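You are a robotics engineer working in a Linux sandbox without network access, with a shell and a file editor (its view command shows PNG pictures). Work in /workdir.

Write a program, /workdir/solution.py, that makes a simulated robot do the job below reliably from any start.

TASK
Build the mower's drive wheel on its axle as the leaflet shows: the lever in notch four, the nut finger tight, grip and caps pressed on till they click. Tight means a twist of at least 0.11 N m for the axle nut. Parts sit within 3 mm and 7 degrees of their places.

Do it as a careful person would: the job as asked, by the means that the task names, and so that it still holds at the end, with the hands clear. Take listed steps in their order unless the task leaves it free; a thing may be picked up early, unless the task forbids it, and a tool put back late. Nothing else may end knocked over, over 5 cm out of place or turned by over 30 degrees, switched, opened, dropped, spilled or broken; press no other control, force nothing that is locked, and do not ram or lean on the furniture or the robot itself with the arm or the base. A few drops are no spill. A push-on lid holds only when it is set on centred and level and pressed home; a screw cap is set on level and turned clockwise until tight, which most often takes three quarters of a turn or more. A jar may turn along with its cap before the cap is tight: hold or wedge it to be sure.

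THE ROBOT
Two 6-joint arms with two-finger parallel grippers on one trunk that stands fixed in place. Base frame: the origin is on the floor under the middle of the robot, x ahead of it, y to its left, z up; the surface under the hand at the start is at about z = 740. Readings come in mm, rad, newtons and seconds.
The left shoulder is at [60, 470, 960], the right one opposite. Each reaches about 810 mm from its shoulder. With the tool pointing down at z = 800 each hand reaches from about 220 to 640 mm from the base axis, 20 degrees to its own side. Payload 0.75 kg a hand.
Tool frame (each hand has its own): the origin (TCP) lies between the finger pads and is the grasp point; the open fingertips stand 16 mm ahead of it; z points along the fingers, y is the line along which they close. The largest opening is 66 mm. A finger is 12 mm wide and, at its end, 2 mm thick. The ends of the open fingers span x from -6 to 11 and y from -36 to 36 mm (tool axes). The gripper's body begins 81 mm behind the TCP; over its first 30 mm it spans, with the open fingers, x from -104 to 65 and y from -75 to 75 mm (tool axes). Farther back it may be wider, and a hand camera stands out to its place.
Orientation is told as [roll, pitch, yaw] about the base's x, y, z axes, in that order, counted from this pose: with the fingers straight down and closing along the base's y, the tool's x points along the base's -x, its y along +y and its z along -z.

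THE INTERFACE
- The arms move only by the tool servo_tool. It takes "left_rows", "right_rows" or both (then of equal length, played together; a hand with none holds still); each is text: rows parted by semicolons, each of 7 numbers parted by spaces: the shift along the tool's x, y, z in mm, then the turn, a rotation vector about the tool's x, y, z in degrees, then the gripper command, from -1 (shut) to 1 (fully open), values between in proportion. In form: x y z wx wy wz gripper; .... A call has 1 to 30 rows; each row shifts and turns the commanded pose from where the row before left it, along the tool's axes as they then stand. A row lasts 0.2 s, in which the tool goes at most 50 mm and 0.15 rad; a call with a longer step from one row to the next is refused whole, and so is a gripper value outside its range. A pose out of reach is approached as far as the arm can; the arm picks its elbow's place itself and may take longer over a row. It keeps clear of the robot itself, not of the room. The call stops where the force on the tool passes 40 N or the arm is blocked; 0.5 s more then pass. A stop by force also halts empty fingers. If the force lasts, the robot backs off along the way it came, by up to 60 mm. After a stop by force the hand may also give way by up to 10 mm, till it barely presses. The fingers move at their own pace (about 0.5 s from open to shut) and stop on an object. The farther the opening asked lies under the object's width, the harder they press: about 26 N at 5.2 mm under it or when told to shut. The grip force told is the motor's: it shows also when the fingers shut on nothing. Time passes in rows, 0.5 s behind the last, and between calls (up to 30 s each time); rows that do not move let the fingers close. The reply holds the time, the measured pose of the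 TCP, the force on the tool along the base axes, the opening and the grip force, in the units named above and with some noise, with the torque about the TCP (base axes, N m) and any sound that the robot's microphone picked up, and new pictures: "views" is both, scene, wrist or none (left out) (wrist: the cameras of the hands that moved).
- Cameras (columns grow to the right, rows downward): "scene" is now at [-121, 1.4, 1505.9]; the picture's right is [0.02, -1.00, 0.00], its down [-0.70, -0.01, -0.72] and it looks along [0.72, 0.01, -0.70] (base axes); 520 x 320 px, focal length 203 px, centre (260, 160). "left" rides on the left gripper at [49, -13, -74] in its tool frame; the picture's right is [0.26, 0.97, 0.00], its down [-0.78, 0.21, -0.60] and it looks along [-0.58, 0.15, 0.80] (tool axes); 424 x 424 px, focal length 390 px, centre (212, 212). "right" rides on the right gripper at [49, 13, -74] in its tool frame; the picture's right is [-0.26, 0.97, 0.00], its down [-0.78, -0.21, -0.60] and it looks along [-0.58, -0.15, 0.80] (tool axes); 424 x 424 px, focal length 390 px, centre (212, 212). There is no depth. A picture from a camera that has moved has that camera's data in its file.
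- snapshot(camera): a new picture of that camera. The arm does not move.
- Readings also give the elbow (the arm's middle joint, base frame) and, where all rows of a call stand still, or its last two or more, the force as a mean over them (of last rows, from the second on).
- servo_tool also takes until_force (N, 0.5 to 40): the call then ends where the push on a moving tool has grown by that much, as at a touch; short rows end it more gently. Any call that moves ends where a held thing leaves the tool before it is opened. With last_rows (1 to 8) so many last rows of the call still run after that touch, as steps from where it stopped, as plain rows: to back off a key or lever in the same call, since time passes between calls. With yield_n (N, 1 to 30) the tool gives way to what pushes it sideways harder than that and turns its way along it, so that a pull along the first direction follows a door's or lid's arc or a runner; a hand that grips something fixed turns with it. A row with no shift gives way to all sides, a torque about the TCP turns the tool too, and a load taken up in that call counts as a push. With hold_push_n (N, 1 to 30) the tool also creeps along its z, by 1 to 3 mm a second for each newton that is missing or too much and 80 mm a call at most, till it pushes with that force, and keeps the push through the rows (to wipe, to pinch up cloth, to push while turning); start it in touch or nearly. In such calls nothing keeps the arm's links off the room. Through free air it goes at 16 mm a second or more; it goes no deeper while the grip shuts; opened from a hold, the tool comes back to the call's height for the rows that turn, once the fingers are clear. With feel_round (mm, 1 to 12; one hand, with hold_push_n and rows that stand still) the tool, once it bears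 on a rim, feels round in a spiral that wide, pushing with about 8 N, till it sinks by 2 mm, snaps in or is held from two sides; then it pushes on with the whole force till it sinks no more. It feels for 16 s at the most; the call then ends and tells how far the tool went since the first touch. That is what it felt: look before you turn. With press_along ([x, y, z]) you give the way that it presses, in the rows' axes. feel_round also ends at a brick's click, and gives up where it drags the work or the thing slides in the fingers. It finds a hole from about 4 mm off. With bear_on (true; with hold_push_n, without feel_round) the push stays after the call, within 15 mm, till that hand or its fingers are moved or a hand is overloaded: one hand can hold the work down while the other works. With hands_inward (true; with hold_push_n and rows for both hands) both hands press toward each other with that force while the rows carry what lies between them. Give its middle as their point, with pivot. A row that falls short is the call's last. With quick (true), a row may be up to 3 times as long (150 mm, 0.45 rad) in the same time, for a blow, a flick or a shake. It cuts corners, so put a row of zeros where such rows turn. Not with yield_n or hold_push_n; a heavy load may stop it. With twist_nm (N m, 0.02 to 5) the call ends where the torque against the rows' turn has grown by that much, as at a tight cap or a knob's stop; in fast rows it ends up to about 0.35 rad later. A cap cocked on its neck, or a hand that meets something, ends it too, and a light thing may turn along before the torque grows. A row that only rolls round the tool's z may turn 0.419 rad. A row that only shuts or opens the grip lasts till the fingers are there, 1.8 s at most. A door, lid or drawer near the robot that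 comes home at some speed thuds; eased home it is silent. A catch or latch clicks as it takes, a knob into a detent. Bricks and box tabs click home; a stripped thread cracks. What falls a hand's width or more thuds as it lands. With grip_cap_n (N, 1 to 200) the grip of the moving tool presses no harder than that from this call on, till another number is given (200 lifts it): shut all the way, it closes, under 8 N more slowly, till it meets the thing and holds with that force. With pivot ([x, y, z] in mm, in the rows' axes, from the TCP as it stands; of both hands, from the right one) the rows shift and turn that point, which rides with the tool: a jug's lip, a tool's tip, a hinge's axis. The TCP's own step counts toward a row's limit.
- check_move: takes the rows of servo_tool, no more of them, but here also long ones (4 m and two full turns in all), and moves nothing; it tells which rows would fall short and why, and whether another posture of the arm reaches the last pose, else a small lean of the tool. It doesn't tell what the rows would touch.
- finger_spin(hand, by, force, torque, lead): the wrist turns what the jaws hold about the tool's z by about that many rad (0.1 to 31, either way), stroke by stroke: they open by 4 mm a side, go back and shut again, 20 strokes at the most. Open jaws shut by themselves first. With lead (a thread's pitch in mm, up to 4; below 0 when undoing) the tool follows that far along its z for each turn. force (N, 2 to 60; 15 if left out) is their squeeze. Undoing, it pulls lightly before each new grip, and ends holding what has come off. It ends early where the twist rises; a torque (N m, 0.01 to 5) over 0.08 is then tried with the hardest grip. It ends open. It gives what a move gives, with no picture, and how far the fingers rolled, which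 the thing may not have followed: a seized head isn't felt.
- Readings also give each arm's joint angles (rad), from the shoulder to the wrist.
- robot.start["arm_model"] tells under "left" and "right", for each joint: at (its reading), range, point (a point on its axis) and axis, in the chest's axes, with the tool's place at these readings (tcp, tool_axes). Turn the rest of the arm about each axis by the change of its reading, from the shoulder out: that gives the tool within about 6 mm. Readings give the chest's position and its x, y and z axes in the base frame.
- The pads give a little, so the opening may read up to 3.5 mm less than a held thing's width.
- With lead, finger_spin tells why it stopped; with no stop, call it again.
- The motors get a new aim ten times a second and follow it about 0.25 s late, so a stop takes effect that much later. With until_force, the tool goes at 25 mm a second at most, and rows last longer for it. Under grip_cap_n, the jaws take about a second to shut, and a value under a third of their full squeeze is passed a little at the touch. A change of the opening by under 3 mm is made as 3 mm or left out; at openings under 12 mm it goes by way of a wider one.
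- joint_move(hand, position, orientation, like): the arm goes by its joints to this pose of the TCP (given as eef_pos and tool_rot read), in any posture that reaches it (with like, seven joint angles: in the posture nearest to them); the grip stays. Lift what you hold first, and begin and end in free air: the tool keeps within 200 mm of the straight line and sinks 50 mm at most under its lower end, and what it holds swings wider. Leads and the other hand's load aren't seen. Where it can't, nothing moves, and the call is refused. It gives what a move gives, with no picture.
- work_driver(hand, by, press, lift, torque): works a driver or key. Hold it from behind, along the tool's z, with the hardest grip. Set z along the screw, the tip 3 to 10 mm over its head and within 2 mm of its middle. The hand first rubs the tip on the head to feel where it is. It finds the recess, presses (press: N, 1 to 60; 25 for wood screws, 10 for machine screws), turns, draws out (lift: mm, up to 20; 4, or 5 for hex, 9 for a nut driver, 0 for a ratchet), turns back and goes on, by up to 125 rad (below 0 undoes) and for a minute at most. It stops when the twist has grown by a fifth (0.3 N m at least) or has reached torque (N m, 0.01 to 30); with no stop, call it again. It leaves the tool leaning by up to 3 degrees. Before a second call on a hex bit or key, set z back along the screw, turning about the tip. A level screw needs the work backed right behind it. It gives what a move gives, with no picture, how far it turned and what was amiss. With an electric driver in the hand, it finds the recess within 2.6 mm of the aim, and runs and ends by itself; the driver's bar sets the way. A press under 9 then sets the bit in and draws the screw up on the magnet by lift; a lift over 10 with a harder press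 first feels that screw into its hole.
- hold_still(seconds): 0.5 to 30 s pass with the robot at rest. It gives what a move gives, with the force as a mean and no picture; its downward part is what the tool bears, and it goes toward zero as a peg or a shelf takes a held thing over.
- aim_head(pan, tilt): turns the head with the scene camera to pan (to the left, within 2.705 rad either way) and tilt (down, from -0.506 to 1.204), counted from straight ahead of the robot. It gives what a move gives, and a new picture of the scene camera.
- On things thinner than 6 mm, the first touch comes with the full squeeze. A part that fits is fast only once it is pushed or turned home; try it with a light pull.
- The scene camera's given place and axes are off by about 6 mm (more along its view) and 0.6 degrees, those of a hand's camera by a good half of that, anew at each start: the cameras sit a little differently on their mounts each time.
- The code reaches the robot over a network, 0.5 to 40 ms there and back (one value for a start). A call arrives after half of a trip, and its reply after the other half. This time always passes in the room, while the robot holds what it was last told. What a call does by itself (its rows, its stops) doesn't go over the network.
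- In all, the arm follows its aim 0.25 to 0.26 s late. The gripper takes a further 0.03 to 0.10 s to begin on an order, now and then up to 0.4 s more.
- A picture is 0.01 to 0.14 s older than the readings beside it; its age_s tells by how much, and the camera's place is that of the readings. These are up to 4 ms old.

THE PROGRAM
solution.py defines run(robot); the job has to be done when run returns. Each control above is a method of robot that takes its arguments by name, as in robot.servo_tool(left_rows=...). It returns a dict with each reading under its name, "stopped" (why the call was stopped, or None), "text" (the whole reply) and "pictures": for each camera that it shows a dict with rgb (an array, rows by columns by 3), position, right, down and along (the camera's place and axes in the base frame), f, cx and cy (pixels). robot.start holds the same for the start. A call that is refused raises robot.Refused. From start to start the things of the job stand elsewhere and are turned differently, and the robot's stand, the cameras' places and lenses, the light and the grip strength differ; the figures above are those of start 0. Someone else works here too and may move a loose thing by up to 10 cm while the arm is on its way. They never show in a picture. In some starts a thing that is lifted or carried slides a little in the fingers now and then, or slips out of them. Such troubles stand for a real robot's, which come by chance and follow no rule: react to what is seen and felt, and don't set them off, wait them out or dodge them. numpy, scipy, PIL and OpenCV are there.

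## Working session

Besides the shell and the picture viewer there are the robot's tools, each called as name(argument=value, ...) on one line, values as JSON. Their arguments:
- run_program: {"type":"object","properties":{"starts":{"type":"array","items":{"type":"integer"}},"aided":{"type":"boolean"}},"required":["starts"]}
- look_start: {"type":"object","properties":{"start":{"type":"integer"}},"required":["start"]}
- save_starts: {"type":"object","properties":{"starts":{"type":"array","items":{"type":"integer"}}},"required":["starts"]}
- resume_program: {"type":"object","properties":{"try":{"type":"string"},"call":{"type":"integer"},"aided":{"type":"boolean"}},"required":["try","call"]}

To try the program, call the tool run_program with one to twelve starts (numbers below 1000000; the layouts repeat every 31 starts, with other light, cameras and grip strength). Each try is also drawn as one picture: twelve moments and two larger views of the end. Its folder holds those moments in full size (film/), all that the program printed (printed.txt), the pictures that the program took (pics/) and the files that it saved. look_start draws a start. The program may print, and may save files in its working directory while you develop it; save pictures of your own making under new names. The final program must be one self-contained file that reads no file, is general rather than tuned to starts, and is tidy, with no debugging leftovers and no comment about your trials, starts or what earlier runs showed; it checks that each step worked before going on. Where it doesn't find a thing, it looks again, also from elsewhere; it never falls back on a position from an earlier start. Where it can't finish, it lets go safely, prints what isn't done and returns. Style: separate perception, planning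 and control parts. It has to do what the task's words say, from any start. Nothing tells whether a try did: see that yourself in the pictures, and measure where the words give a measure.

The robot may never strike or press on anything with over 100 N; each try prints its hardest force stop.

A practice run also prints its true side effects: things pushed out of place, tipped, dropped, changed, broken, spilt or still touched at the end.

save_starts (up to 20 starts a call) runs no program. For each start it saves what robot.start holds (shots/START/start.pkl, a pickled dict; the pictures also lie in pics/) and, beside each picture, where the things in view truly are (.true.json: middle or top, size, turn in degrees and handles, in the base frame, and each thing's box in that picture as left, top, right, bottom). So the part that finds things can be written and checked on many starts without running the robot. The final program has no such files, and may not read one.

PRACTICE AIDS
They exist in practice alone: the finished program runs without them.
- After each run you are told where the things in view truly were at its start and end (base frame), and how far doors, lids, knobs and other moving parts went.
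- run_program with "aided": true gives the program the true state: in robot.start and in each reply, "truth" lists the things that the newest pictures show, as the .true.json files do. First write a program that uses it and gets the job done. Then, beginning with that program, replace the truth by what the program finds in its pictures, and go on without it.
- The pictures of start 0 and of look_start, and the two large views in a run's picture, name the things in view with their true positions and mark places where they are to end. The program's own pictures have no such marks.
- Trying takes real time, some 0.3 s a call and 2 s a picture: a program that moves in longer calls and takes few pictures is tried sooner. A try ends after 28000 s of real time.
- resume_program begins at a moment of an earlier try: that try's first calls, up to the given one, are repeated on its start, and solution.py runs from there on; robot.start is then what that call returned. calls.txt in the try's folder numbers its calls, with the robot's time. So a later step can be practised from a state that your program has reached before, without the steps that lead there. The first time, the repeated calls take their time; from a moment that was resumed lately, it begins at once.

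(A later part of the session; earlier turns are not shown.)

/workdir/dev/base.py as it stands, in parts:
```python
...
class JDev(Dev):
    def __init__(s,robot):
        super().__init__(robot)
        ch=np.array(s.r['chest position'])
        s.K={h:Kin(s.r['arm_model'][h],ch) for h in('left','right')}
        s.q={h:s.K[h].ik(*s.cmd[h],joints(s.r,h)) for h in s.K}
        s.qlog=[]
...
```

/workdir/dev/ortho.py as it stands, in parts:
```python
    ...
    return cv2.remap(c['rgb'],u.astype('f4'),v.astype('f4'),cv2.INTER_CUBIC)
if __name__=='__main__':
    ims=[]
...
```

View /workdir/v/b.png

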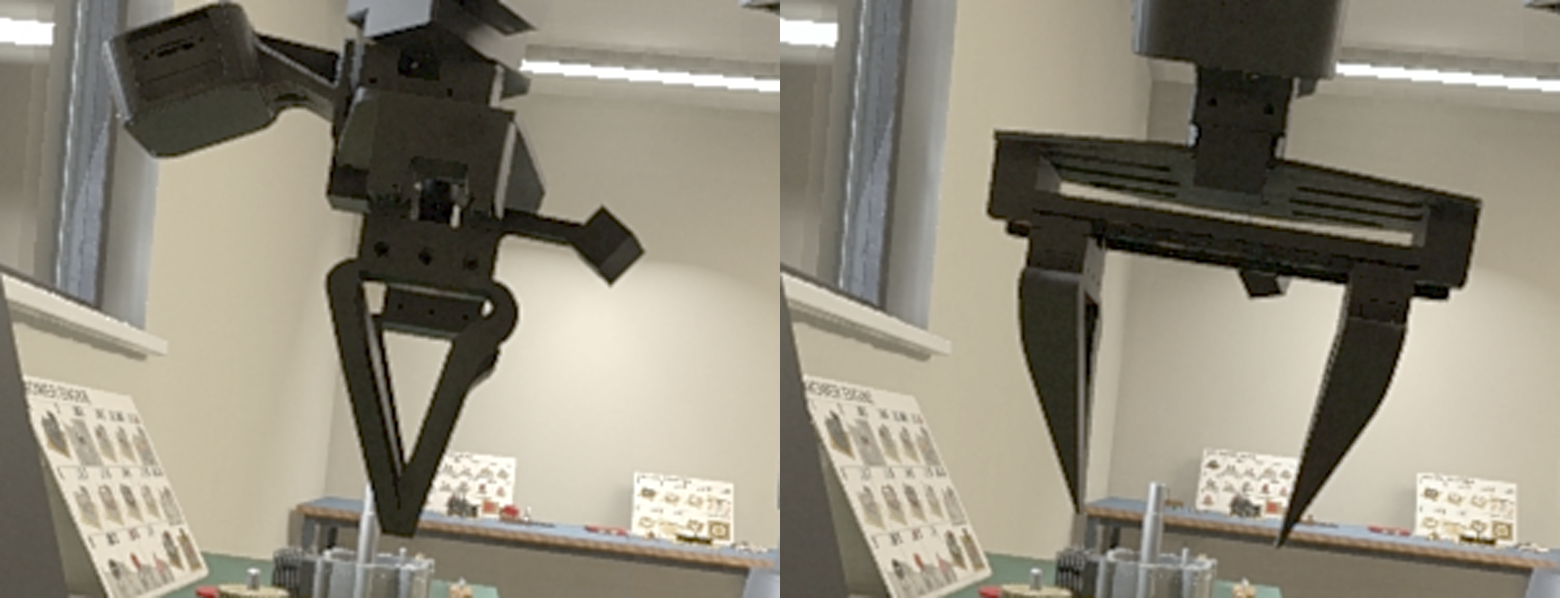

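```bash
cd /workdir; mkdir -p src; cat > src/00_head.py <<'E'
"""Builds the mower's drive wheel on its axle, step by step as the leaflet shows.

Units are mm, rad and N. Poses are 4 x 4 matrices. The parts of this file:
geometry, shapes, perception, planning, control, and the job itself.
"""
import math
from dataclasses import dataclass, field

import cv2
import numpy as np
from scipy.spatial import ConvexHull

TABLE = 740.0
UP = np.array([0.0, 0.0, 1.0])
HANDS = ("left", "right")


# ====================================================================== geometry

def norm(v):
    return float(np.linalg.norm(v))


def unit(v):
    v = np.asarray(v, float)
    return v / np.maximum(np.linalg.norm(v, axis=-1, keepdims=True), 1e-12)


def wrap(angle, period=2 * math.pi):
    return (angle + period / 2) % period - period / 2


def rotation(vector):
    return cv2.Rodrigues(np.array(vector, float))[0]


def rotvec(R):
    skew = np.array([R[2, 1] - R[1, 2], R[0, 2] - R[2, 0], R[1, 0] - R[0, 1]]) / 2
    sine, cosine = norm(skew), (np.trace(R) - 1) / 2
    if sine < 1e-4 and cosine < 0:
        return cv2.Rodrigues(np.ascontiguousarray(R))[0].ravel()
    return skew * (math.atan2(sine, cosine) / sine if sine > 1e-12 else 1.0)


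def turn_z(angle):
    return rotation([0, 0, angle])


def pose(position=(0, 0, 0), R=None):
    T = np.eye(4)
    T[:3, 3] = position
    if R is not None:
        T[:3, :3] = R
    return T


def inverse(T):
    return pose(-T[:3, :3].T @ T[:3, 3], T[:3, :3].T)


def carry(T, points):
    return np.asarray(points, float) @ T[:3, :3].T + T[:3, 3]


def nudged(T, step):
    """T shifted by step[:3] and turned about its own origin by step[3:]."""
    return pose(T[:3, 3] + step[:3], rotation(step[3:]) @ T[:3, :3])


def offset(T, origin):
    """The step that takes the pose origin to T."""
    return np.r_[T[:3, 3] - origin[:3, 3], rotvec(T[:3, :3] @ origin[:3, :3].T)]


def shifted(T, shift):
    return pose(T[:3, 3] + shift, T[:3, :3])


def heading(T):
    return math.atan2(T[1, 0], T[0, 0])


def angle_between(a, b):
    return math.acos(min(1.0, max(-1.0, float(unit(a) @ unit(b)))))


def swing(a, b):
    """The shortest rotation that takes direction a to direction b."""
    return rotation(unit(np.cross(a, b)) * angle_between(a, b))


def arc(radius, first, last, count, centre=(0, 0)):
    angles = np.radians(np.linspace(first, last, count))
    return np.c_[np.cos(angles), np.sin(angles)] * radius + centre

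E
cat > src/10_solids.py <<'E'

# ====================================================================== shapes

NEAR = 0.35


def line_samples(a, b, spacing):
    count = max(1, int(norm(b - a) / spacing + 0.3))
    share = (np.arange(count)[:, None] + 0.5) / count
    return a + (b - a) * share, np.tile(unit(b - a), (count, 1))


def circle_samples(centre, radius, spacing):
    count = int(np.clip(2 * math.pi * radius / spacing, 10, 120))
    angles = np.arange(count) * 2 * math.pi / count
    c, s = np.cos(angles), np.sin(angles)
    return centre + radius * np.c_[c, s, 0 * c], np.c_[-s, c, 0 * c]


class Turned:
    """A solid of revolution about an upright axis, from its (radius, height) profile.

    The profile's corners listed in `faint` give no edges.
    """

    def __init__(self, profile, at=(0, 0), faint=()):
        self.profile = np.array(profile, float)
        self.at = np.array([at[0], at[1], 0.0])
        self.faint = faint

    def edges(self, eye, spacing):
        found = [circle_samples(self.at + z * UP, r, spacing)
                 for i, (r, z) in enumerate(self.profile) if r > 0 and i not in self.faint]
        eye = eye - self.at
        away, bearing = math.hypot(eye[0], eye[1]), math.atan2(eye[1], eye[0])
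        for (r0, z0), (r1, z1) in zip(self.profile, self.profile[1:]):
            if z1 - z0 < 1.5:
                continue
            cosine = (r0 + (r1 - r0) / (z1 - z0) * (eye[2] - z0)) / max(away, 1e-6)
            if abs(cosine) < 1:
                for side in (-1, 1):
                    angle = bearing + side * math.acos(cosine)
                    out = np.array([math.cos(angle), math.sin(angle), 0.0])
                    found.append(line_samples(self.at + out * r0 + z0 * UP,
                                              self.at + out * r1 + z1 * UP, spacing))
        return found

    def hit(self, origin, ray):
        """How far each ray goes till it meets the solid."""
        o, d = (origin - self.at)[:, None, :], ray[:, None, :]
        (r0, z0), (r1, z1) = self.profile[:-1].T, self.profile[1:].T
        dr, dz = r1 - r0, np.where(abs(z1 - z0) < 1e-3, 1e-3, z1 - z0)
        base, rate = r0 + dr / dz * (o[..., 2] - z0), dr / dz * d[..., 2]
        a = d[..., 0] ** 2 + d[..., 1] ** 2 - rate ** 2
        b = o[..., 0] * d[..., 0] + o[..., 1] * d[..., 1] - base * rate
        c = o[..., 0] ** 2 + o[..., 1] ** 2 - base ** 2
        a, square = np.where(abs(a) < 1e-12, 1e-12, a), b * b - a * c
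        nearest = np.full(len(ray), np.inf)
        for sign in (-1, 1):
            t = (-b + sign * np.sqrt(np.maximum(square, 0))) / a
            share = (o[..., 2] + t * d[..., 2] - z0) / dz
            real = (square > 0) & (t > NEAR) & (share >= 0) & (share <= 1)
            nearest = np.minimum(nearest, np.where(real, t, np.inf).min(1))
        return nearest


class Slab:
    """A flat piece between two heights, from its outline and its round holes (x, y, radius)."""

    GRAIN = 0.2

    def __init__(self, outline, low, high, holes=(), underside=True):
        self.outline, self.low, self.high = np.array(outline, float), low, high
        self.holes = holes
        self.levels = (low, high) if underside else (high,)
        self.corner = self.outline.min(0) - 1
        size = np.ceil((self.outline.max(0) + 1 - self.corner) / self.GRAIN).astype(int)
        self.mask = np.zeros(size[::-1], np.uint8)
        cv2.fillPoly(self.mask, [np.round((self.outline - self.corner) / self.GRAIN).astype(np.int32)], 1)
        for x, y, r in holes:
            centre = np.round(((x, y) - self.corner) / self.GRAIN).astype(int)
            cv2.circle(self.mask, tuple(centre.tolist()), round(r / self.GRAIN), 0, -1)
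        self.mask = cv2.erode(self.mask, np.ones((3, 3), np.uint8))

    def edges(self, eye, spacing):
        ring = np.vstack([self.outline, self.outline[:1]])
        way = np.r_[0, np.cumsum(np.linalg.norm(np.diff(ring, axis=0), axis=1))]
        count = max(12, int(way[-1] / spacing))
        at = (np.arange(count) + 0.5) * way[-1] / count
        side = np.searchsorted(way, at) - 1
        along = unit(np.diff(ring, axis=0))[side]
        points = ring[side] + along * (at - way[side])[:, None]
        found = []
        for z in self.levels:
            found.append((np.c_[points, np.full(count, z)], np.c_[along, np.zeros(count)]))
            found += [circle_samples(np.array([x, y, z]), r, spacing) for x, y, r in self.holes]
        if len(self.outline) <= 8:
            found += [line_samples(np.r_[p, self.low], np.r_[p, self.high], spacing) for p in self.outline]
        return found

    def hit(self, origin, ray):
        rise = np.where(abs(ray[:, 2]) < 1e-3, 1e-3, ray[:, 2])
        levels = np.linspace(self.low + 0.02, self.high - 0.02, 3 + int(self.high - self.low))
        t = (levels - origin[:, 2:]) / rise[:, None]
        cell = np.round((origin[:, None, :2] + t[..., None] * ray[:, None, :2] - self.corner) / self.GRAIN)
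        cell = np.clip(cell, 0, np.array(self.mask.shape[::-1]) - 1).astype(int)
        solid = (self.mask[cell[..., 1], cell[..., 0]] > 0) & (t > NEAR)
        return np.where(solid, t, np.inf).min(1)


class Wedge:
    """The convex hull of some corners; `lines` are the pairs of corners that show as edges."""

    def __init__(self, corners, lines=()):
        self.corners, self.lines = np.array(corners, float), lines
        self.faces = ConvexHull(self.corners).equations

    def edges(self, eye, spacing):
        return [line_samples(self.corners[a], self.corners[b], spacing) for a, b in self.lines]

    def hit(self, origin, ray):
        outside = origin @ self.faces[:, :3].T + self.faces[:, 3] + 0.05
        rate = ray @ self.faces[:, :3].T
        t = -outside / np.where(abs(rate) < 1e-9, 1e-9, rate)
        enter = np.maximum(np.where(rate < 0, t, -np.inf).max(1), NEAR)
        leave = np.where(rate >= 0, t, np.inf).min(1)
        return np.where(enter < leave, enter, np.inf)


class Shape:
    """Solids that move together."""

    def __init__(self, *solids):
        self.solids = solids

    def hit(self, T, origin, ray):
        origin = carry(inverse(T), np.broadcast_to(origin, ray.shape))
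        ray = ray @ T[:3, :3]
        return np.min([solid.hit(origin, ray) for solid in self.solids], axis=0)

    def edges(self, T, eye, spacing):
        """Points on the shape's edges as seen from the eye, and their tangents, in its own frame."""
        eye = carry(inverse(T), eye)
        found = [edge for solid in self.solids for edge in solid.edges(eye, spacing)]
        return np.vstack([e[0] for e in found]), np.vstack([e[1] for e in found])

E
cat > src/20_fit.py <<'E'

# ====================================================================== perception: pictures and edge fits

def sample(image, pixels):
    """The image at any array of pixel places, interpolated."""
    flat = (pixels.reshape(-1, 2) - 0.5).astype(np.float32)
    rows = -(-len(flat) // 1024)
    grid = np.resize(flat, (rows, 1024, 2))
    values = cv2.remap(image, grid, None, cv2.INTER_LINEAR, borderMode=cv2.BORDER_REPLICATE)
    return values.reshape(rows * 1024, -1)[:len(flat)].reshape(pixels.shape[:-1] + image.shape[2:])


class View:
    """A picture with the pose of its camera, and the bodies (shape, pose) known to stand in the way."""

    def __init__(self, picture, camera=None, screens=()):
        self.rgb = np.asarray(picture["rgb"])
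        self.focal = float(picture["f"])
        self.centre = np.array([picture["cx"], picture["cy"]], float)
        self.size = np.array(self.rgb.shape[1::-1])
        self.camera = camera_pose(picture) if camera is None else camera
        self.screens = list(screens)
        self.tone = cv2.GaussianBlur(np.sqrt(self.rgb.astype(np.float32) + 6), (0, 0), 0.6)

    @property
    def eye(self):
        return self.camera[:3, 3]

    def project(self, points):
        local = carry(inverse(self.camera), points)
        return local[..., :2] / np.maximum(local[..., 2:], 1.0) * self.focal + self.centre

    def rays(self, pixels):
        flat = (np.asarray(pixels, float) - self.centre) / self.focal
        return unit(np.concatenate([flat, np.ones_like(flat[..., :1])], -1) @ self.camera[:3, :3].T)

    def on_level(self, pixels, height):
        rays = self.rays(pixels)
        return self.eye + rays * (height - self.eye[2]) / np.minimum(rays[..., 2:], -1e-3)

    def framed(self, pixels, margin=3):
        return ((pixels > margin) & (pixels < self.size - margin)).all(-1)

    def sees(self, points, bodies=()):
        """Which points are in the picture and hidden by no known body."""
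        shown = self.framed(self.project(points))
        way = self.eye - points
        reach, ray = np.linalg.norm(way, axis=1), unit(way)
        for shape, T in list(bodies) + self.screens:
            if shown.any():
                shown[shown] = shape.hit(T, points[shown], ray[shown]) > reach[shown] - 15
        return shown

    def normals(self, points, tangents):
        along = unit(self.project(points + 0.05 * tangents) - self.project(points))
        return np.stack([-along[..., 1], along[..., 0]], -1)

    def contrast(self, pixels, normals, steps):
        """The colour step across each edge sample, at each of `steps` pixels along its normal."""
        line = np.r_[steps[0] - 1, steps[0] - 0.5, steps, steps[-1] + 0.5, steps[-1] + 1]
        places = pixels[:, None] + line[:, None] * normals[:, None]
        aside = np.c_[normals[:, 1], -normals[:, 0]][:, None]
        tone = sum(sample(self.tone, places + k * aside) for k in (-1.2, 0, 1.2)) / 3
        return np.linalg.norm(tone[:, 3:-1] - tone[:, 1:-3], axis=-1)


def camera_pose(picture):
    axes = np.array([picture["right"], picture["down"], picture["along"]], float).T
    left, _, right = np.linalg.svd(axes)
    return pose(picture["position"], left @ right)


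@dataclass
class Fit:
    """A pose found in a picture. `support` is the share of the shape's edges that the picture bears out."""
    pose: np.ndarray
    support: float = 0.0
    count: int = 0
    weight: np.ndarray = field(default_factory=lambda: np.zeros((6, 6)))


def visible_edges(view, shape, T, bodies=(), pitch=3.0):
    spacing = pitch * norm(view.eye - T[:3, 3]) / view.focal
    points, tangents = shape.edges(T, view.eye, spacing)
    shown = view.sees(carry(T, points), [(shape, T), *bodies])
    return points[shown], tangents[shown]


def match_edges(view, points, tangents, reach):
    """For each edge sample: its pixel, its normal, how far off the picture's edge lies, and that edge's worth."""
    pixels, normals = view.project(points), view.normals(points, tangents)
    steps = np.arange(-math.ceil(reach) - 1, math.ceil(reach) + 1.1, 0.5)
    contrast = view.contrast(pixels, normals, steps)
    left, middle, right = contrast[:, :-2], contrast[:, 1:-1], contrast[:, 2:]
    worth = middle ** 2 / (middle ** 2 + 0.45 ** 2) * ((middle >= left) & (middle > right))
    best = np.argmax(worth * middle ** 0.3 * np.exp(-0.5 * (steps[1:-1] / (0.6 * reach)) ** 2), axis=1)
    row = np.arange(len(points))
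    left, middle, right = left[row, best], middle[row, best], right[row, best]
    gap = steps[1:-1][best] + 0.25 * np.clip((right - left) / np.maximum(2 * middle - left - right, 1e-6), -1, 1)
    return pixels, normals, gap, worth[row, best]


def pixel_rates(view, points, normals, origin):
    """How fast each sample moves along its normal as the shape shifts, and turns about its origin."""
    local = carry(inverse(view.camera), points)
    slope = np.c_[normals, -(normals * local[:, :2]).sum(1) / local[:, 2]] * view.focal / local[:, 2:]
    slope = slope @ view.camera[:3, :3].T
    return np.c_[slope, np.cross(points - origin, slope)]


def weights(*spread):
    return np.diag(1 / np.array(spread, float) ** 2)


def fit_edges(view, shape, start, prior, expected=None, bodies=(), reaches=(5, 3, 2, 1.5)):
    """Moves a shape from `start` onto the picture's edges; `prior` weighs its offset from `expected`."""
    T, expected = start, start if expected is None else expected
    for reach in reaches:
        own, own_tangents = visible_edges(view, shape, T, bodies)
        if len(own) < 12:
            return Fit(start)
        for _ in range(3):
            points = carry(T, own)
            _, normals, gap, worth = match_edges(view, points, own_tangents @ T[:3, :3].T, reach)
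            rates = pixel_rates(view, points, normals, T[:3, 3])
            step = np.zeros(6)
            for _ in range(3):
                trust = worth / (1 + ((gap - rates @ step) / (0.35 * reach)) ** 2) / (0.9 * reach) ** 2
                weight = rates.T @ (rates * trust[:, None])
                step = np.linalg.solve(weight + prior, rates.T @ (trust * gap) - prior @ offset(T, expected))
            T = nudged(T, step)
    support = float(np.mean(worth * np.exp(-0.5 * ((gap - rates @ step) / 0.8) ** 2)))
    return Fit(T, support, len(own), weight)

E
cat > dev/lib.py <<'E'
import glob,pickle,json,sys,os,time
def load(upto=99):
    src=''.join(open(f).read() for f in sorted(glob.glob('/workdir/src/*.py')) if int(os.path.basename(f)[:2])<=upto)
    open('/tmp/_all.py','w').write(src)
    exec(compile(src,'/tmp/_all.py','exec'),sys._getframe(1).f_globals)
import numpy as np,cv2
np.set_printoptions(precision=2,suppress=True,linewidth=200)
def pic(path):
    c=json.load(open(path[:-4]+'.json'));c['rgb']=cv2.imread(path)[...,::-1].copy();return c
def draw(view,sets,k=2,box=None,gam=0.75):
    im=(255*(view.rgb[...,::-1]/255.)**gam).astype('u1')
    x0,y0,x1,y1=[int(v) for v in (box if box is not None else (0,0,im.shape[1],im.shape[0]))]
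    pad=400;im=cv2.copyMakeBorder(im,pad,pad,pad,pad,cv2.BORDER_CONSTANT)
    im=cv2.resize(im[y0+pad:y1+pad,x0+pad:x1+pad],None,fx=k,fy=k,interpolation=cv2.INTER_CUBIC)
    cols=[(255,255,0),(255,0,255),(0,255,0),(0,128,255)]
    for i,P in enumerate(sets):
        if len(P)==0: continue
        for u,v in (view.project(P)-[x0,y0])*k:
            if 0<=u<im.shape[1]-1 and 0<=v<im.shape[0]-1:
                im[int(v-.5):int(v-.5)+2,int(u-.5):int(u-.5)+2]=cols[i%4]
    return im
def tile(ims,cols,out='/workdir/v/b.png',scale=1):
    h=max(i.shape[0] for i in ims);w=max(i.shape[1] for i in ims)
    W=np.zeros((h*((len(ims)+cols-1)//cols),w*cols,3),'u1')
    for i,m in enumerate(ims): W[h*(i//cols):h*(i//cols)+m.shape[0],w*(i%cols):w*(i%cols)+m.shape[1]]=m
    if scale!=1: W=cv2.resize(W,None,fx=scale,fy=scale,interpolation=cv2.INTER_AREA)
    cv2.imwrite(out,W)
E
cat > dev/tri.py <<'E'
from lib import *
load(20)
from scipy.optimize import least_squares
obs={'003':dict(ax=(220,231),pin=(291.5,173.5),p6=(45,93),p5=(42,139),p4=(51,184),p1=(133,271),cA=(347.5,17),cB=(358,197.5),bA=(335.5,39.5),bB=(346.5,193)),
'004':dict(ax=(221.5,192),pin=(292,186),p6=(108.5,9),p5=(77,50),p4=(60,96),p3=(56,143),cA=(380,89),cB=(320.5,251),bB=(313.5,242)),
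'009':dict(ax=(173.5,221.5),pin=(272,158),cB=(293,195),bB=(287,187)),
'012':dict(ax=(195,319),pin=(279,177),bB=(333,104))}
V={k:View(pic(f'/workdir/runs/004_start0/pics/{k}_right.png')) for k in obs}
names=sorted({n for o in obs.values() for n in o});C0={k:v.camera for k,v in V.items()}
def res(x):
    r=[];P=dict(zip(names,x[24:].reshape(-1,3)))
    for i,k in enumerate(obs):
        V[k].camera=nudged(C0[k],x[6*i:6*i+6]);r+=list(x[6*i:6*i+6]/[4,4,4,.05,.05,.05])
        for n,uv in obs[k].items(): r+=list((V[k].project(P[n])-uv)/.7)
    for n in('p1','p3','p4','p5'): r.append((P[n][2]-P['p6'][2])/.2)
    r+=[(P['cA'][2]-744)/.2,(P['cB'][2]-744)/.2,(P['bA'][2]-P['bB'][2])/.2]
    return np.array(r)
x=np.r_[np.zeros(24),np.tile([430,0,770.],len(names))]
s=least_squares(res,x);P=dict(zip(names,s.x[24:].reshape(-1,3)))
print(s.cost,s.x[:24].reshape(4,6))
for n in names: d=P[n]-P['ax'];print(n,P[n],d,np.hypot(*d[:2]).round(1),np.degrees(np.arctan2(d[1],d[0])).round(1))
v=V['003'];z=P['p6'][2]-8
print([ (v.on_level(np.array(u,float),z)-P['ax'])[:2].round(1).tolist() for u in [(331,130),(310,104),(60,60),(42,61),(30,85),(26,120),(45,193),(140,277),(155,273),(300,181),(262,148),(304,148)]])
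E
cd dev; python3 tri.py
```

```text
5.5784022294683835 [[ 0.09  0.01 -0.42  0.02  0.03  0.  ]
 [ 0.84  0.95  0.65  0.04  0.02  0.01]
 [ 1.49  1.46  0.79  0.01  0.03 -0.03]
 [-2.42 -2.42 -2.12 -0.04  0.03 -0.03]]
ax [397.89  -6.9  833.93] [0. 0. 0.] 0.0 0.0
bA [351.12  73.93 747.3 ] [-46.77  80.84 -86.63] 93.4 120.1
bB [454.39  73.59 747.3 ] [ 56.5   80.5  -86.63] 98.3 54.9
cA [342.28  81.99 743.99] [-55.61  88.89 -89.94] 104.8 122.0
cB [462.73  82.06 744.01] [ 64.84  88.96 -89.92] 110.1 53.9
p1 [467.55 -87.59 766.22] [ 69.67 -80.68 -67.71] 106.6 -49.2
p3 [ 413.81 -110.52  766.22] [  15.93 -103.62  -67.71] 104.8 -81.3
p4 [ 384.67 -109.44  766.23] [ -13.21 -102.54  -67.7 ] 103.4 -97.3
p5 [ 356.6  -100.58  766.19] [-41.29 -93.68 -67.74] 102.4 -113.8
p6 [332.52 -85.3  766.22] [-65.37 -78.4  -67.71] 102.1 -129.8
pin [400.05  33.55 795.31] [  2.16  40.45 -38.62] 40.5 86.9
[[0.9, 71.4], [-18.4, 61.0], [-77.6, -66.0], [-79.6, -75.5], [-69.8, -88.1], [-52.2, -100.7], [-4.2, -114.5], [83.7, -81.7], [82.9, -69.2], [31.3, 48.7], [1.6, 29.1], [8.5, 54.2]]
```

```bash
cd /workdir; python3 - <<'E'
s=open('src/20_fit.py').read()
s=s.replace('''    @property
    def eye(self):''','''    @cached_property
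    def edge_maps(self):
        """How well each pixel passes for an edge, for eight directions of its normal."""
        gx, gy = (cv2.Sobel(self.tone, cv2.CV_32F, dx, 1 - dx, scale=0.19) for dx in (1, 0))
        xx, xy, yy = (gx * gx).sum(2), (gx * gy).sum(2), (gy * gy).sum(2)
        maps = []
        for angle in np.arange(8) * math.pi / 8:
            c, s = math.cos(angle), math.sin(angle)
            across, along = c * c * xx + 2 * c * s * xy + s * s * yy, s * s * xx - 2 * c * s * xy + c * c * yy
            maps.append(cv2.GaussianBlur(across / (across + 4 * along + 0.5 ** 2), (0, 0), 1.0))
        return np.array(maps)

    @property
    def eye(self):''')
s+='''
def seek(view, shape, T, radius, bodies=(), stride=2):
    """The shape slid across the picture, by up to `radius` pixels, to where its edges match best."""
    own, tangents = visible_edges(view, shape, T, bodies, pitch=4.0)
    if len(own) < 12:
        return T
    thin = slice(None, None, 1 + len(own) // 400)
    points, tangents = carry(T, own[thin]), tangents[thin] @ T[:3, :3].T
    pixels, normals = view.project(points).astype(int), view.normals(points, tangents)
    way = np.round(np.arctan2(normals[:, 1], normals[:, 0]) * 8 / math.pi).astype(int) % 8
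    span = int(radius // stride) * stride
    maps = np.pad(view.edge_maps, ((0, 0), (span, span), (span, span)), constant_values=0.15)
    score = sum(maps[w, v:v + 2 * span + 1:stride, u:u + 2 * span + 1:stride] for w, (u, v) in zip(way, pixels))
    shifts = np.arange(-span, span + 1, stride)
    score = score * (1 - 0.12 * (shifts[:, None] ** 2 + shifts ** 2) / radius ** 2)
    row, column = np.unravel_index(np.argmax(score), score.shape)
    middle = pixels.mean(0)
    R = swing(view.rays(middle), view.rays(middle + (shifts[column], shifts[row])))
    return shifted(T, (R - np.eye(3)) @ (points.mean(0) - view.eye))

'''
open('src/20_fit.py','w').write(s)
s=open('src/00_head.py').read()
s=s.replace("from dataclasses import dataclass, field\n","from dataclasses import dataclass, field\nfrom functools import cached_property\n")
open('src/00_head.py','w').write(s)
E
cat > dev/mb.py <<'E'
from lib import *
load(20)
def finger_mask(view):
    g=cv2.GaussianBlur(view.rgb,(0,0),1.5).astype(float)
    return g
class MaskScreen:
    def __init__(s,view,polys):
        s.v=view;m=np.zeros((424,424),'u1')
        for p in polys: cv2.fillPoly(m,[np.array(p,'i4')],1)
        s.m=cv2.dilate(m,np.ones((9,9),'u1'))
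    def hit(s,T,o,ray):
        px=np.clip(s.v.project(o).astype(int),0,423);return np.where(s.m[px[:,1],px[:,0]]>0,1.,np.inf)
def build(make,theta,views,poses,prior,iters=((6,4),(3,2),(2,1.5),(1.5,1.5),(1.5,1.2),(1.2,1.2)),fixed=(),sig=1.5):
    names=[k for k in theta if k not in fixed];th0=dict(theta);exp=list(poses)
    for reaches in iters:
        sh=make(theta);n=len(names);H=np.eye(n)/sig**2;g=np.array([th0[k]-theta[k] for k in names])/sig**2;sup=[]
        shs=[make({**theta,k:theta[k]+1e-3}) for k in names]
        for i,v in enumerate(views):
            f=fit_edges(v,sh,poses[i],prior,exp[i],reaches=reaches);T=poses[i]=f.pose;sup.append(f.support)
            sp=3*norm(v.eye-T[:3,3])/v.focal
            own,tg=sh.edges(T,v.eye,sp);vis=v.sees(carry(T,own),[(sh,T)])
            if vis.sum()<12: continue
            P=carry(T,own[vis]);px,nr,gap,w=match_edges(v,P,tg[vis]@T[:3,:3].T,reaches[-1])
            A=pixel_rates(v,P,nr,T[:3,3]);B=np.zeros((len(P),n))
            for j,s2 in enumerate(shs):
                o2,_=s2.edges(T,v.eye,sp)
                if len(o2)==len(own): B[:,j]=np.clip((o2[vis]-own[vis])/1e-3,-300,300)@T[:3,:3].T*A[:,:3]@np.ones(3)
            w=w/(1+(gap/(0.35*reaches[-1]))**2)/(0.9*reaches[-1])**2
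            AA=A.T@(A*w[:,None])+prior;AB=A.T@(B*w[:,None])
            H+=B.T@(B*w[:,None])-AB.T@np.linalg.solve(AA,AB);g+=B.T@(w*gap)-AB.T@np.linalg.solve(AA,A.T@(w*gap)-prior@offset(T,exp[i]))
        d=np.linalg.solve(H,g)*1.3
        for k,x in zip(names,d): theta[k]+=x
        print('support %.3f'%np.mean(sup),end='; ')
    print();print({k:round(float(v),2) for k,v in theta.items()})
    return poses,sup
def hull_of(circles,n=14):
    pts=[]
    for (x,y,r) in circles: pts.append(arc(r,0,360,n+1,(x,y))[:-1])
    pts=np.vstack(pts);return pts[ConvexHull(pts).vertices]
def plate_outline(t):
    a=math.radians(t['ca']);c=np.array([math.cos(a),math.sin(a)])*(t['R']-t['rc']);n=np.array([t['nx'],0.])
    d=c-n;ang=math.degrees(math.atan2(d[1],d[0])+math.acos((t['nr']-t['rc'])/norm(d)))
    return np.vstack([arc(t['R'],-t['ca'],t['ca'],11)[1:-1],arc(t['rc'],t['ca'],ang,6,c),arc(t['nr'],ang,360-ang,13,n),arc(t['rc'],-ang,-t['ca'],6,c*[1,-1])])
def fixture(t):
    z=t['z'];px=t['px']
    S=[Slab(plate_outline(t),t['zb'],z),Slab([(t['y0'],-t['yw']),(t['y1'],-t['yw']),(t['y1'],t['yw']),(t['y0'],t['yw'])],0,t['yz'],underside=False)]
    for a in(-40,-24,-8,8,24,40):
        S.append(Turned([(t['gr'],z),(t['gr'],t['gz1']),(t['gr2'],t['gz']),(0,t['gz'])],at=arc(t['gR'],a*t['ga']/8,0,2)[0]))
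    S.append(Turned([(t['ar'],z),(t['ar'],t['az1']),(t['ar2'],t['az2']),(t['ar2'],t['az3']),(t['ar3'],t['az']),(0,t['az'])]))
    S.append(Turned([(t['pr'],z),(t['pr'],t['pz1']),(t['pr2'],t['pz2']),(t['pr2'],t['pz3']),(t['pr3'],t['pz']),(0,t['pz'])],at=(px,0),faint=(0,)))
    S.append(Turned([(t['sr'],z),(t['sr'],t['sz']),(t['sr2'],t['sz']),(t['sr2'],z)],at=(px,0),faint=(3,)))
    return Shape(*S)
FIX=dict(R=116,ca=42,rc=12,nx=-45,nr=25,z=19,zb=14,y0=-88,y1=50,yw=60,yz=4,gr=4.5,gr2=3,gz1=24.5,gz=26.5,gR=103,ga=8,ar=6,ar2=5,ar3=4,az1=78,az2=79,az3=93,az=94,px=-40,pr=5.5,pr2=4.5,pr3=3.5,pz1=48,pz2=49,pz3=54,pz=55,sr=13,sr2=10.5,sz=24)
RP=[[(107,160),(121,187),(80,424),(0,424),(0,220)],[(350,101),(424,105),(424,270),(351,136)]]
if __name__=='__main__':
    P='/workdir/runs/004_start0/pics/'
    vs=[View(pic(P+k+'_right.png')) for k in('003','004','005','007','009','012','008','014')]
    for v in vs: v.screens=[(MaskScreen(v,RP),None)]
    sh=fixture(FIX);pr=weights(15,15,15,.06,.06,.06);Ts=[]
    for v in vs:
        T=pose([398,-7,740],turn_z(-math.pi/2));T=seek(v,sh,T,50);T=fit_edges(v,sh,T,pr,reaches=(16,12,8,5,3)).pose;Ts.append(T)
    Ts,sup=build(fixture,FIX,vs,Ts,pr,fixed=('gR','yz','y1'),iters=((8,6),(6,4),(4,3),(3,2),(2,1.5),(1.5,1.5),(1.5,1.2),(1.2,1.2)),sig=3)
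    print(np.array(sup));sh=fixture(FIX)
    tile([draw(v,[carry(T,visible_edges(v,sh,T)[0])],k=1.5) for v,T in zip(vs,Ts)][:6],3)
    pickle.dump(FIX,open('fix.pkl','wb'))
E
cd dev; time python3 mb.py
```

```text
support 0.514; support 0.675; support 0.714; support 0.735; support 0.747; support 0.756; support 0.761; support 0.762; 
{'R': 114.56, 'ca': 42.21, 'rc': 13.25, 'nx': -45.93, 'nr': 24.77, 'z': 15.72, 'zb': 11.92, 'y0': -87.76, 'y1': 50.0, 'yw': 59.2, 'yz': 4.0, 'gr': 4.75, 'gr2': 3.4, 'gz1': 21.88, 'gz': 24.57, 'gR': 103.0, 'ga': 8.01, 'ar': 5.94, 'ar2': 4.71, 'ar3': 3.5, 'az1': 73.79, 'az2': 75.06, 'az3': 87.85, 'az': 89.45, 'px': -40.1, 'pr': 5.69, 'pr2': 4.24, 'pr3': 4.25, 'pz1': 46.6, 'pz2': 45.75, 'pz3': 52.57, 'pz': 52.57, 'sr': 13.08, 'sr2': 9.81, 'sz': 22.71}
[0.81 0.81 0.79 0.81 0.78 0.8  0.54 0.77]
real	0m7.100s
user	0m7.104s
sys	0m0.192s
```

View /workdir/v/b.png

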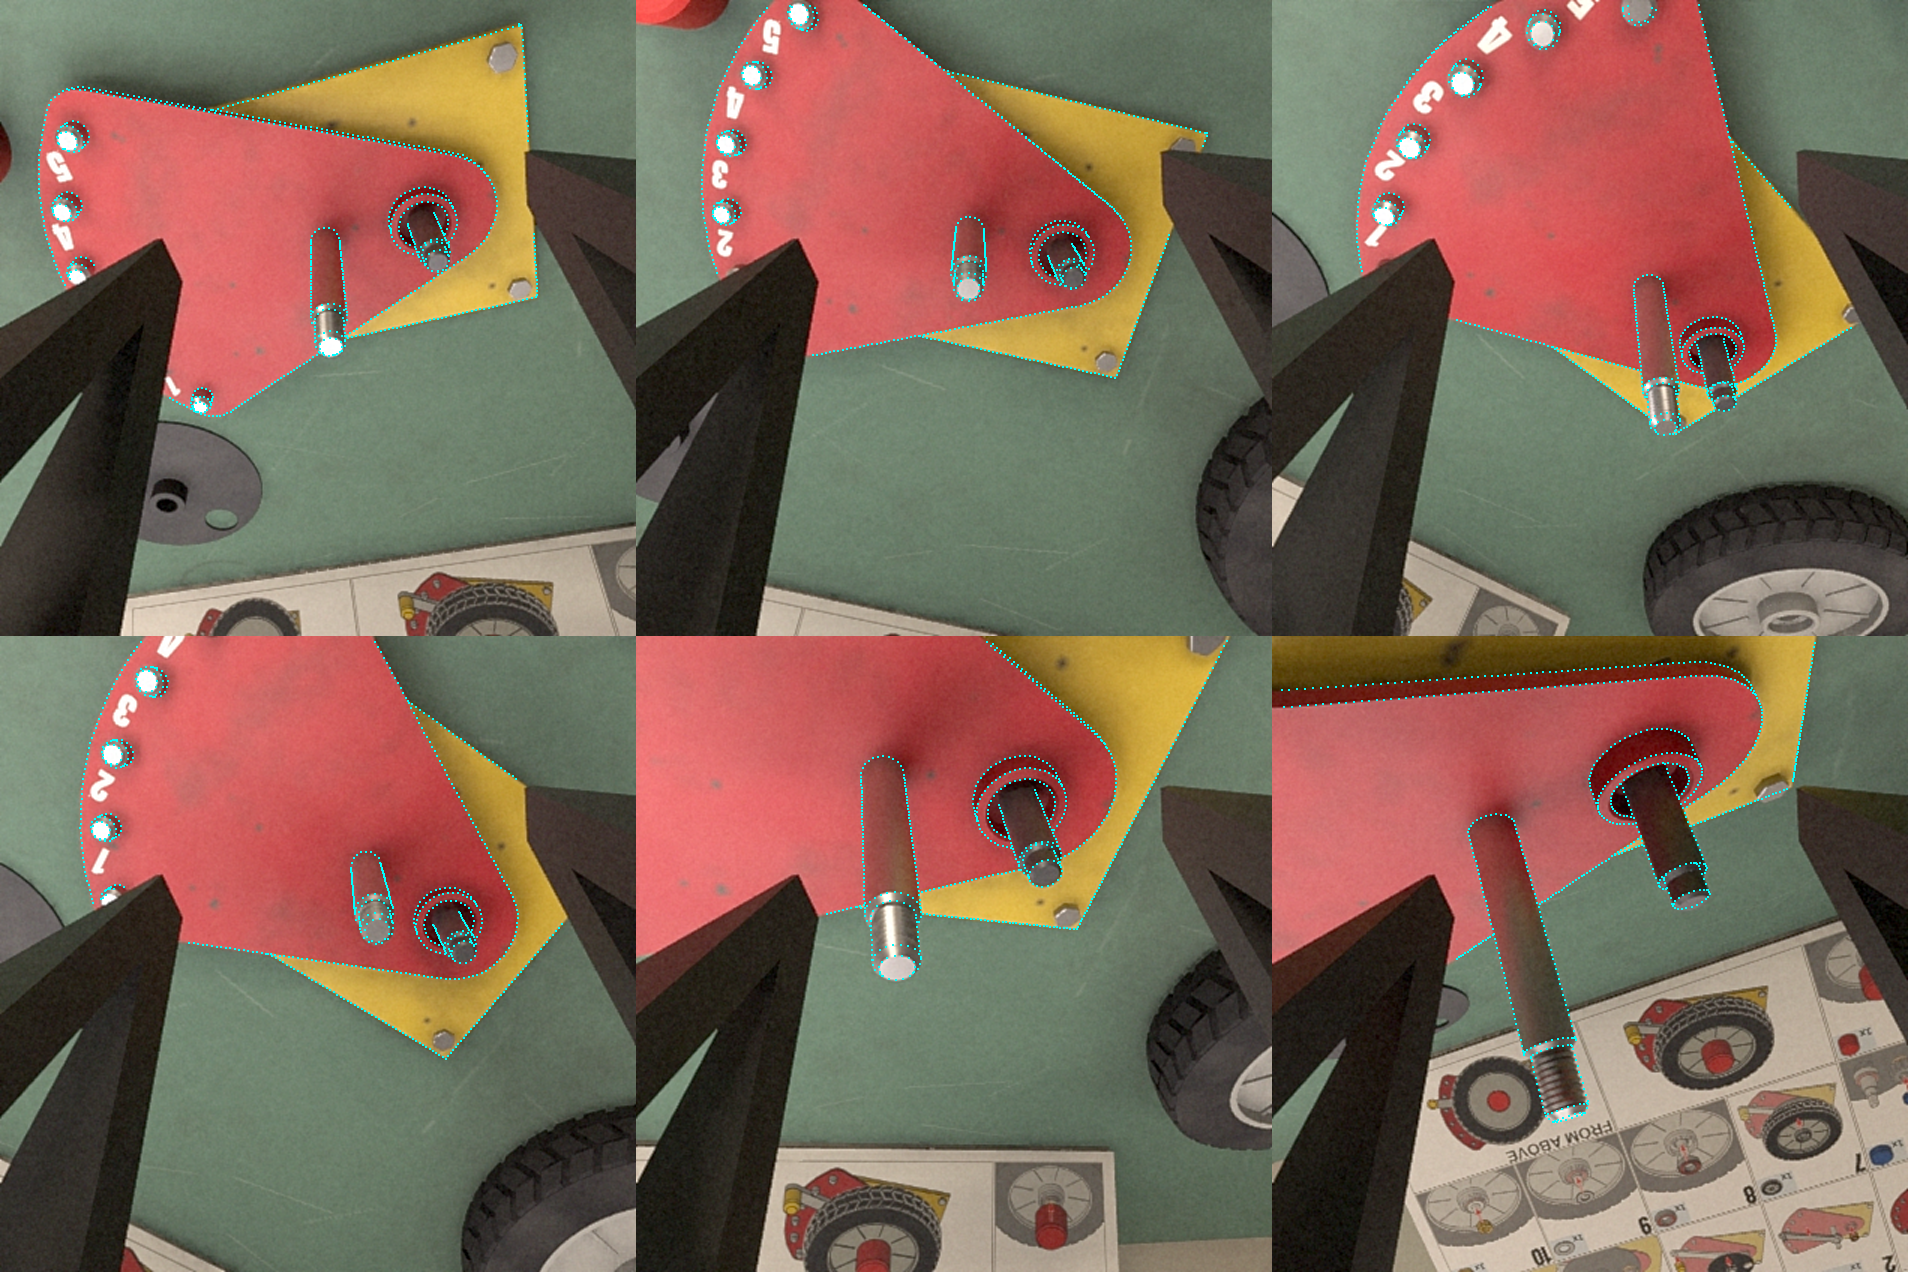

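```bash
cd /workdir/dev; cat > mb2.py <<'E'
from mb import *
FIX=pickle.load(open('fix.pkl','rb'))
FIX={k:v*(1 if k in('ca','ga') else 1.0135) for k,v in FIX.items()};FIX.update(pr3=3.2,pz3=52.3,pz1=46,pz2=47.3,yw=60)
LP=[[(424-x,y) for x,y in p] for p in RP]
out={}
allv=[];allT=[]
pr=weights(15,15,15,.06,.06,.06);sh=fixture(FIX)
for run,h,ax in(('007_start3','right',(449,-167)),('007_start17','left',(551,33))):
    fs=sorted(glob.glob(f'/workdir/runs/{run}/pics/*_{h}.png'))[1:37]
    for f in fs:
        v=View(pic(f));v.name=f;v.screens=[(MaskScreen(v,RP if h=='right' else LP),None)]
        T=pose([*ax,740],turn_z(-math.pi/2));T=seek(v,sh,T,70);r=fit_edges(v,sh,T,pr,reaches=(16,12,8,5,3,2))
        if r.support>0.6: allv.append(v);allT.append(r.pose)
        else: print('bad',f,r.support)
P='/workdir/runs/004_start0/pics/'
for k in('003','004','005','007','009','012','014','011'):
    v=View(pic(P+k+'_right.png'));v.name=P+k;v.screens=[(MaskScreen(v,RP),None)]
    T=pose([398,-7,740],turn_z(-math.pi/2));T=seek(v,sh,T,50);allT.append(fit_edges(v,sh,T,pr,reaches=(16,12,8,5,3)).pose);allv.append(v)
Ts,sup=build(fixture,FIX,allv,allT,pr,fixed=('yw','y1','yz'),iters=((2,1.5),(1.5,1.5),(1.5,1.2),(1.2,1.2),(1.2,1.2)),sig=1)
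print(np.array(sup))
pickle.dump(FIX,open('fix2.pkl','wb'))
pickle.dump([(v.name,v.camera,T,s) for v,T,s in zip(allv,Ts,sup)],open('fixposes.pkl','wb'))
for v,T in list(zip(allv,Ts))[::3]:
    o=offset(T,pose([0,0,0],turn_z(-math.pi/2)));print(v.name[14:],o[:3],np.degrees(o[3:]))
E
time python3 mb2.py
```

```text
bad /workdir/runs/007_start17/pics/022_left.png 0.34694424428516996
bad /workdir/runs/007_start17/pics/049_left.png 0.3438087042930673
support 0.779; support 0.794; support 0.796; support 0.796; support 0.796; 
{'R': 116.18, 'ca': 42.16, 'rc': 13.59, 'nx': -46.7, 'nr': 25.12, 'z': 15.84, 'zb': 12.3, 'y0': -89.1, 'y1': 50.68, 'yw': 60.0, 'yz': 4.05, 'gr': 4.91, 'gr2': 3.33, 'gz1': 22.41, 'gz': 24.56, 'gR': 104.6, 'ga': 8.01, 'ar': 6.06, 'ar2': 4.83, 'ar3': 3.52, 'az1': 74.83, 'az2': 75.99, 'az3': 89.03, 'az': 90.71, 'px': -40.72, 'pr': 5.8, 'pr2': 4.28, 'pr3': 3.41, 'pz1': 47.22, 'pz2': 48.39, 'pz3': 53.19, 'pz': 54.36, 'sr': 13.34, 'sr2': 10.2, 'sz': 23.21}
[0.81 0.76 0.8  0.78 0.77 0.78 0.78 0.82 0.78 0.77 0.78 0.74 0.77 0.75 0.73 0.79 0.82 0.78 0.76 0.76 0.76 0.76 0.77 0.75 0.77 0.78 0.74 0.79 0.81 0.78 0.83 0.79 0.78 0.8  0.75 0.75 0.86 0.82 0.78
 0.8  0.77 0.81 0.78 0.69 0.78 0.81 0.83 0.85 0.85 0.86 0.86 0.79 0.84 0.82 0.84 0.84 0.78 0.85 0.81 0.84 0.81 0.81 0.85 0.85 0.82 0.84 0.77 0.87 0.84 0.81 0.82 0.8  0.8  0.8  0.78 0.78 0.77 0.81]
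007_start3/pics/006_right.png [ 440.39 -173.9   745.27] [ 0.3   2.33 -1.27]
007_start3/pics/014_right.png [ 441.96 -169.07  748.81] [ 0.84  2.49 -1.44]
007_start3/pics/018_right.png [ 454.53 -165.42  758.62] [ 2.03  1.83 -1.38]
007_start3/pics/027_right.png [ 441.75 -172.21  745.69] [ 0.14  2.39 -1.86]
007_start3/pics/033_right.png [ 444.48 -169.57  749.44] [ 0.47  2.4  -0.94]
007_start3/pics/037_right.png [ 445.57 -176.46  744.56] [-0.1   2.04 -1.98]
007_start3/pics/042_right.png [ 448.89 -164.91  754.33] [ 1.5   2.22 -1.3 ]
007_start3/pics/051_right.png [ 447.11 -167.01  750.38] [ 0.59  2.45 -0.7 ]
007_start3/pics/056_right.png [ 442.71 -166.33  753.72] [ 0.83  2.23 -0.17]
007_start3/pics/060_right.png [ 439.93 -171.28  748.98] [ 0.03  2.38 -0.72]
007_start3/pics/069_right.png [ 448.63 -165.1   751.06] [ 0.87  2.54 -1.4 ]
007_start3/pics/077_right.png [ 442.47 -176.45  744.15] [ 0.17  2.22 -1.56]
007_start17/pics/007_left.png [547.01  53.19 750.87] [0.2  1.04 1.03]
007_start17/pics/012_left.png [553.86  52.01 748.83] [-0.26  1.24  0.87]
007_start17/pics/016_left.png [546.23  51.24 750.96] [0.16 1.21 0.82]
007_start17/pics/025_left.png [542.81  52.36 747.88] [0.08 1.32 0.8 ]
007_start17/pics/029_left.png [546.71  51.02 752.85] [0.35 0.92 0.89]
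007_start17/pics/033_left.png [540.82  49.88 747.41] [0.1  1.32 0.82]
007_start17/pics/041_left.png [554.46  47.99 753.77] [0.09 0.89 0.91]
007_start17/pics/046_left.png [547.25  52.82 751.61] [0.15 1.07 0.87]
007_start17/pics/052_left.png [537.92  54.51 743.51] [0.45 1.04 1.21]
007_start17/pics/057_left.png [550.32  48.9  752.93] [0.35 0.73 1.05]
007_start17/pics/062_left.png [543.91  50.28 750.63] [0.17 1.24 0.63]
007_start17/pics/068_left.png [549.52  51.42 750.06] [0.18 1.21 0.85]
004_start0/pics/005 [401.83 -15.23 742.08] [-1.44 -1.98  0.66]
004_start0/pics/012 [403.93   0.77 748.57] [ 0.3  -2.59  1.89]
real	0m42.394s
user	0m43.021s
sys	0m0.700s
```

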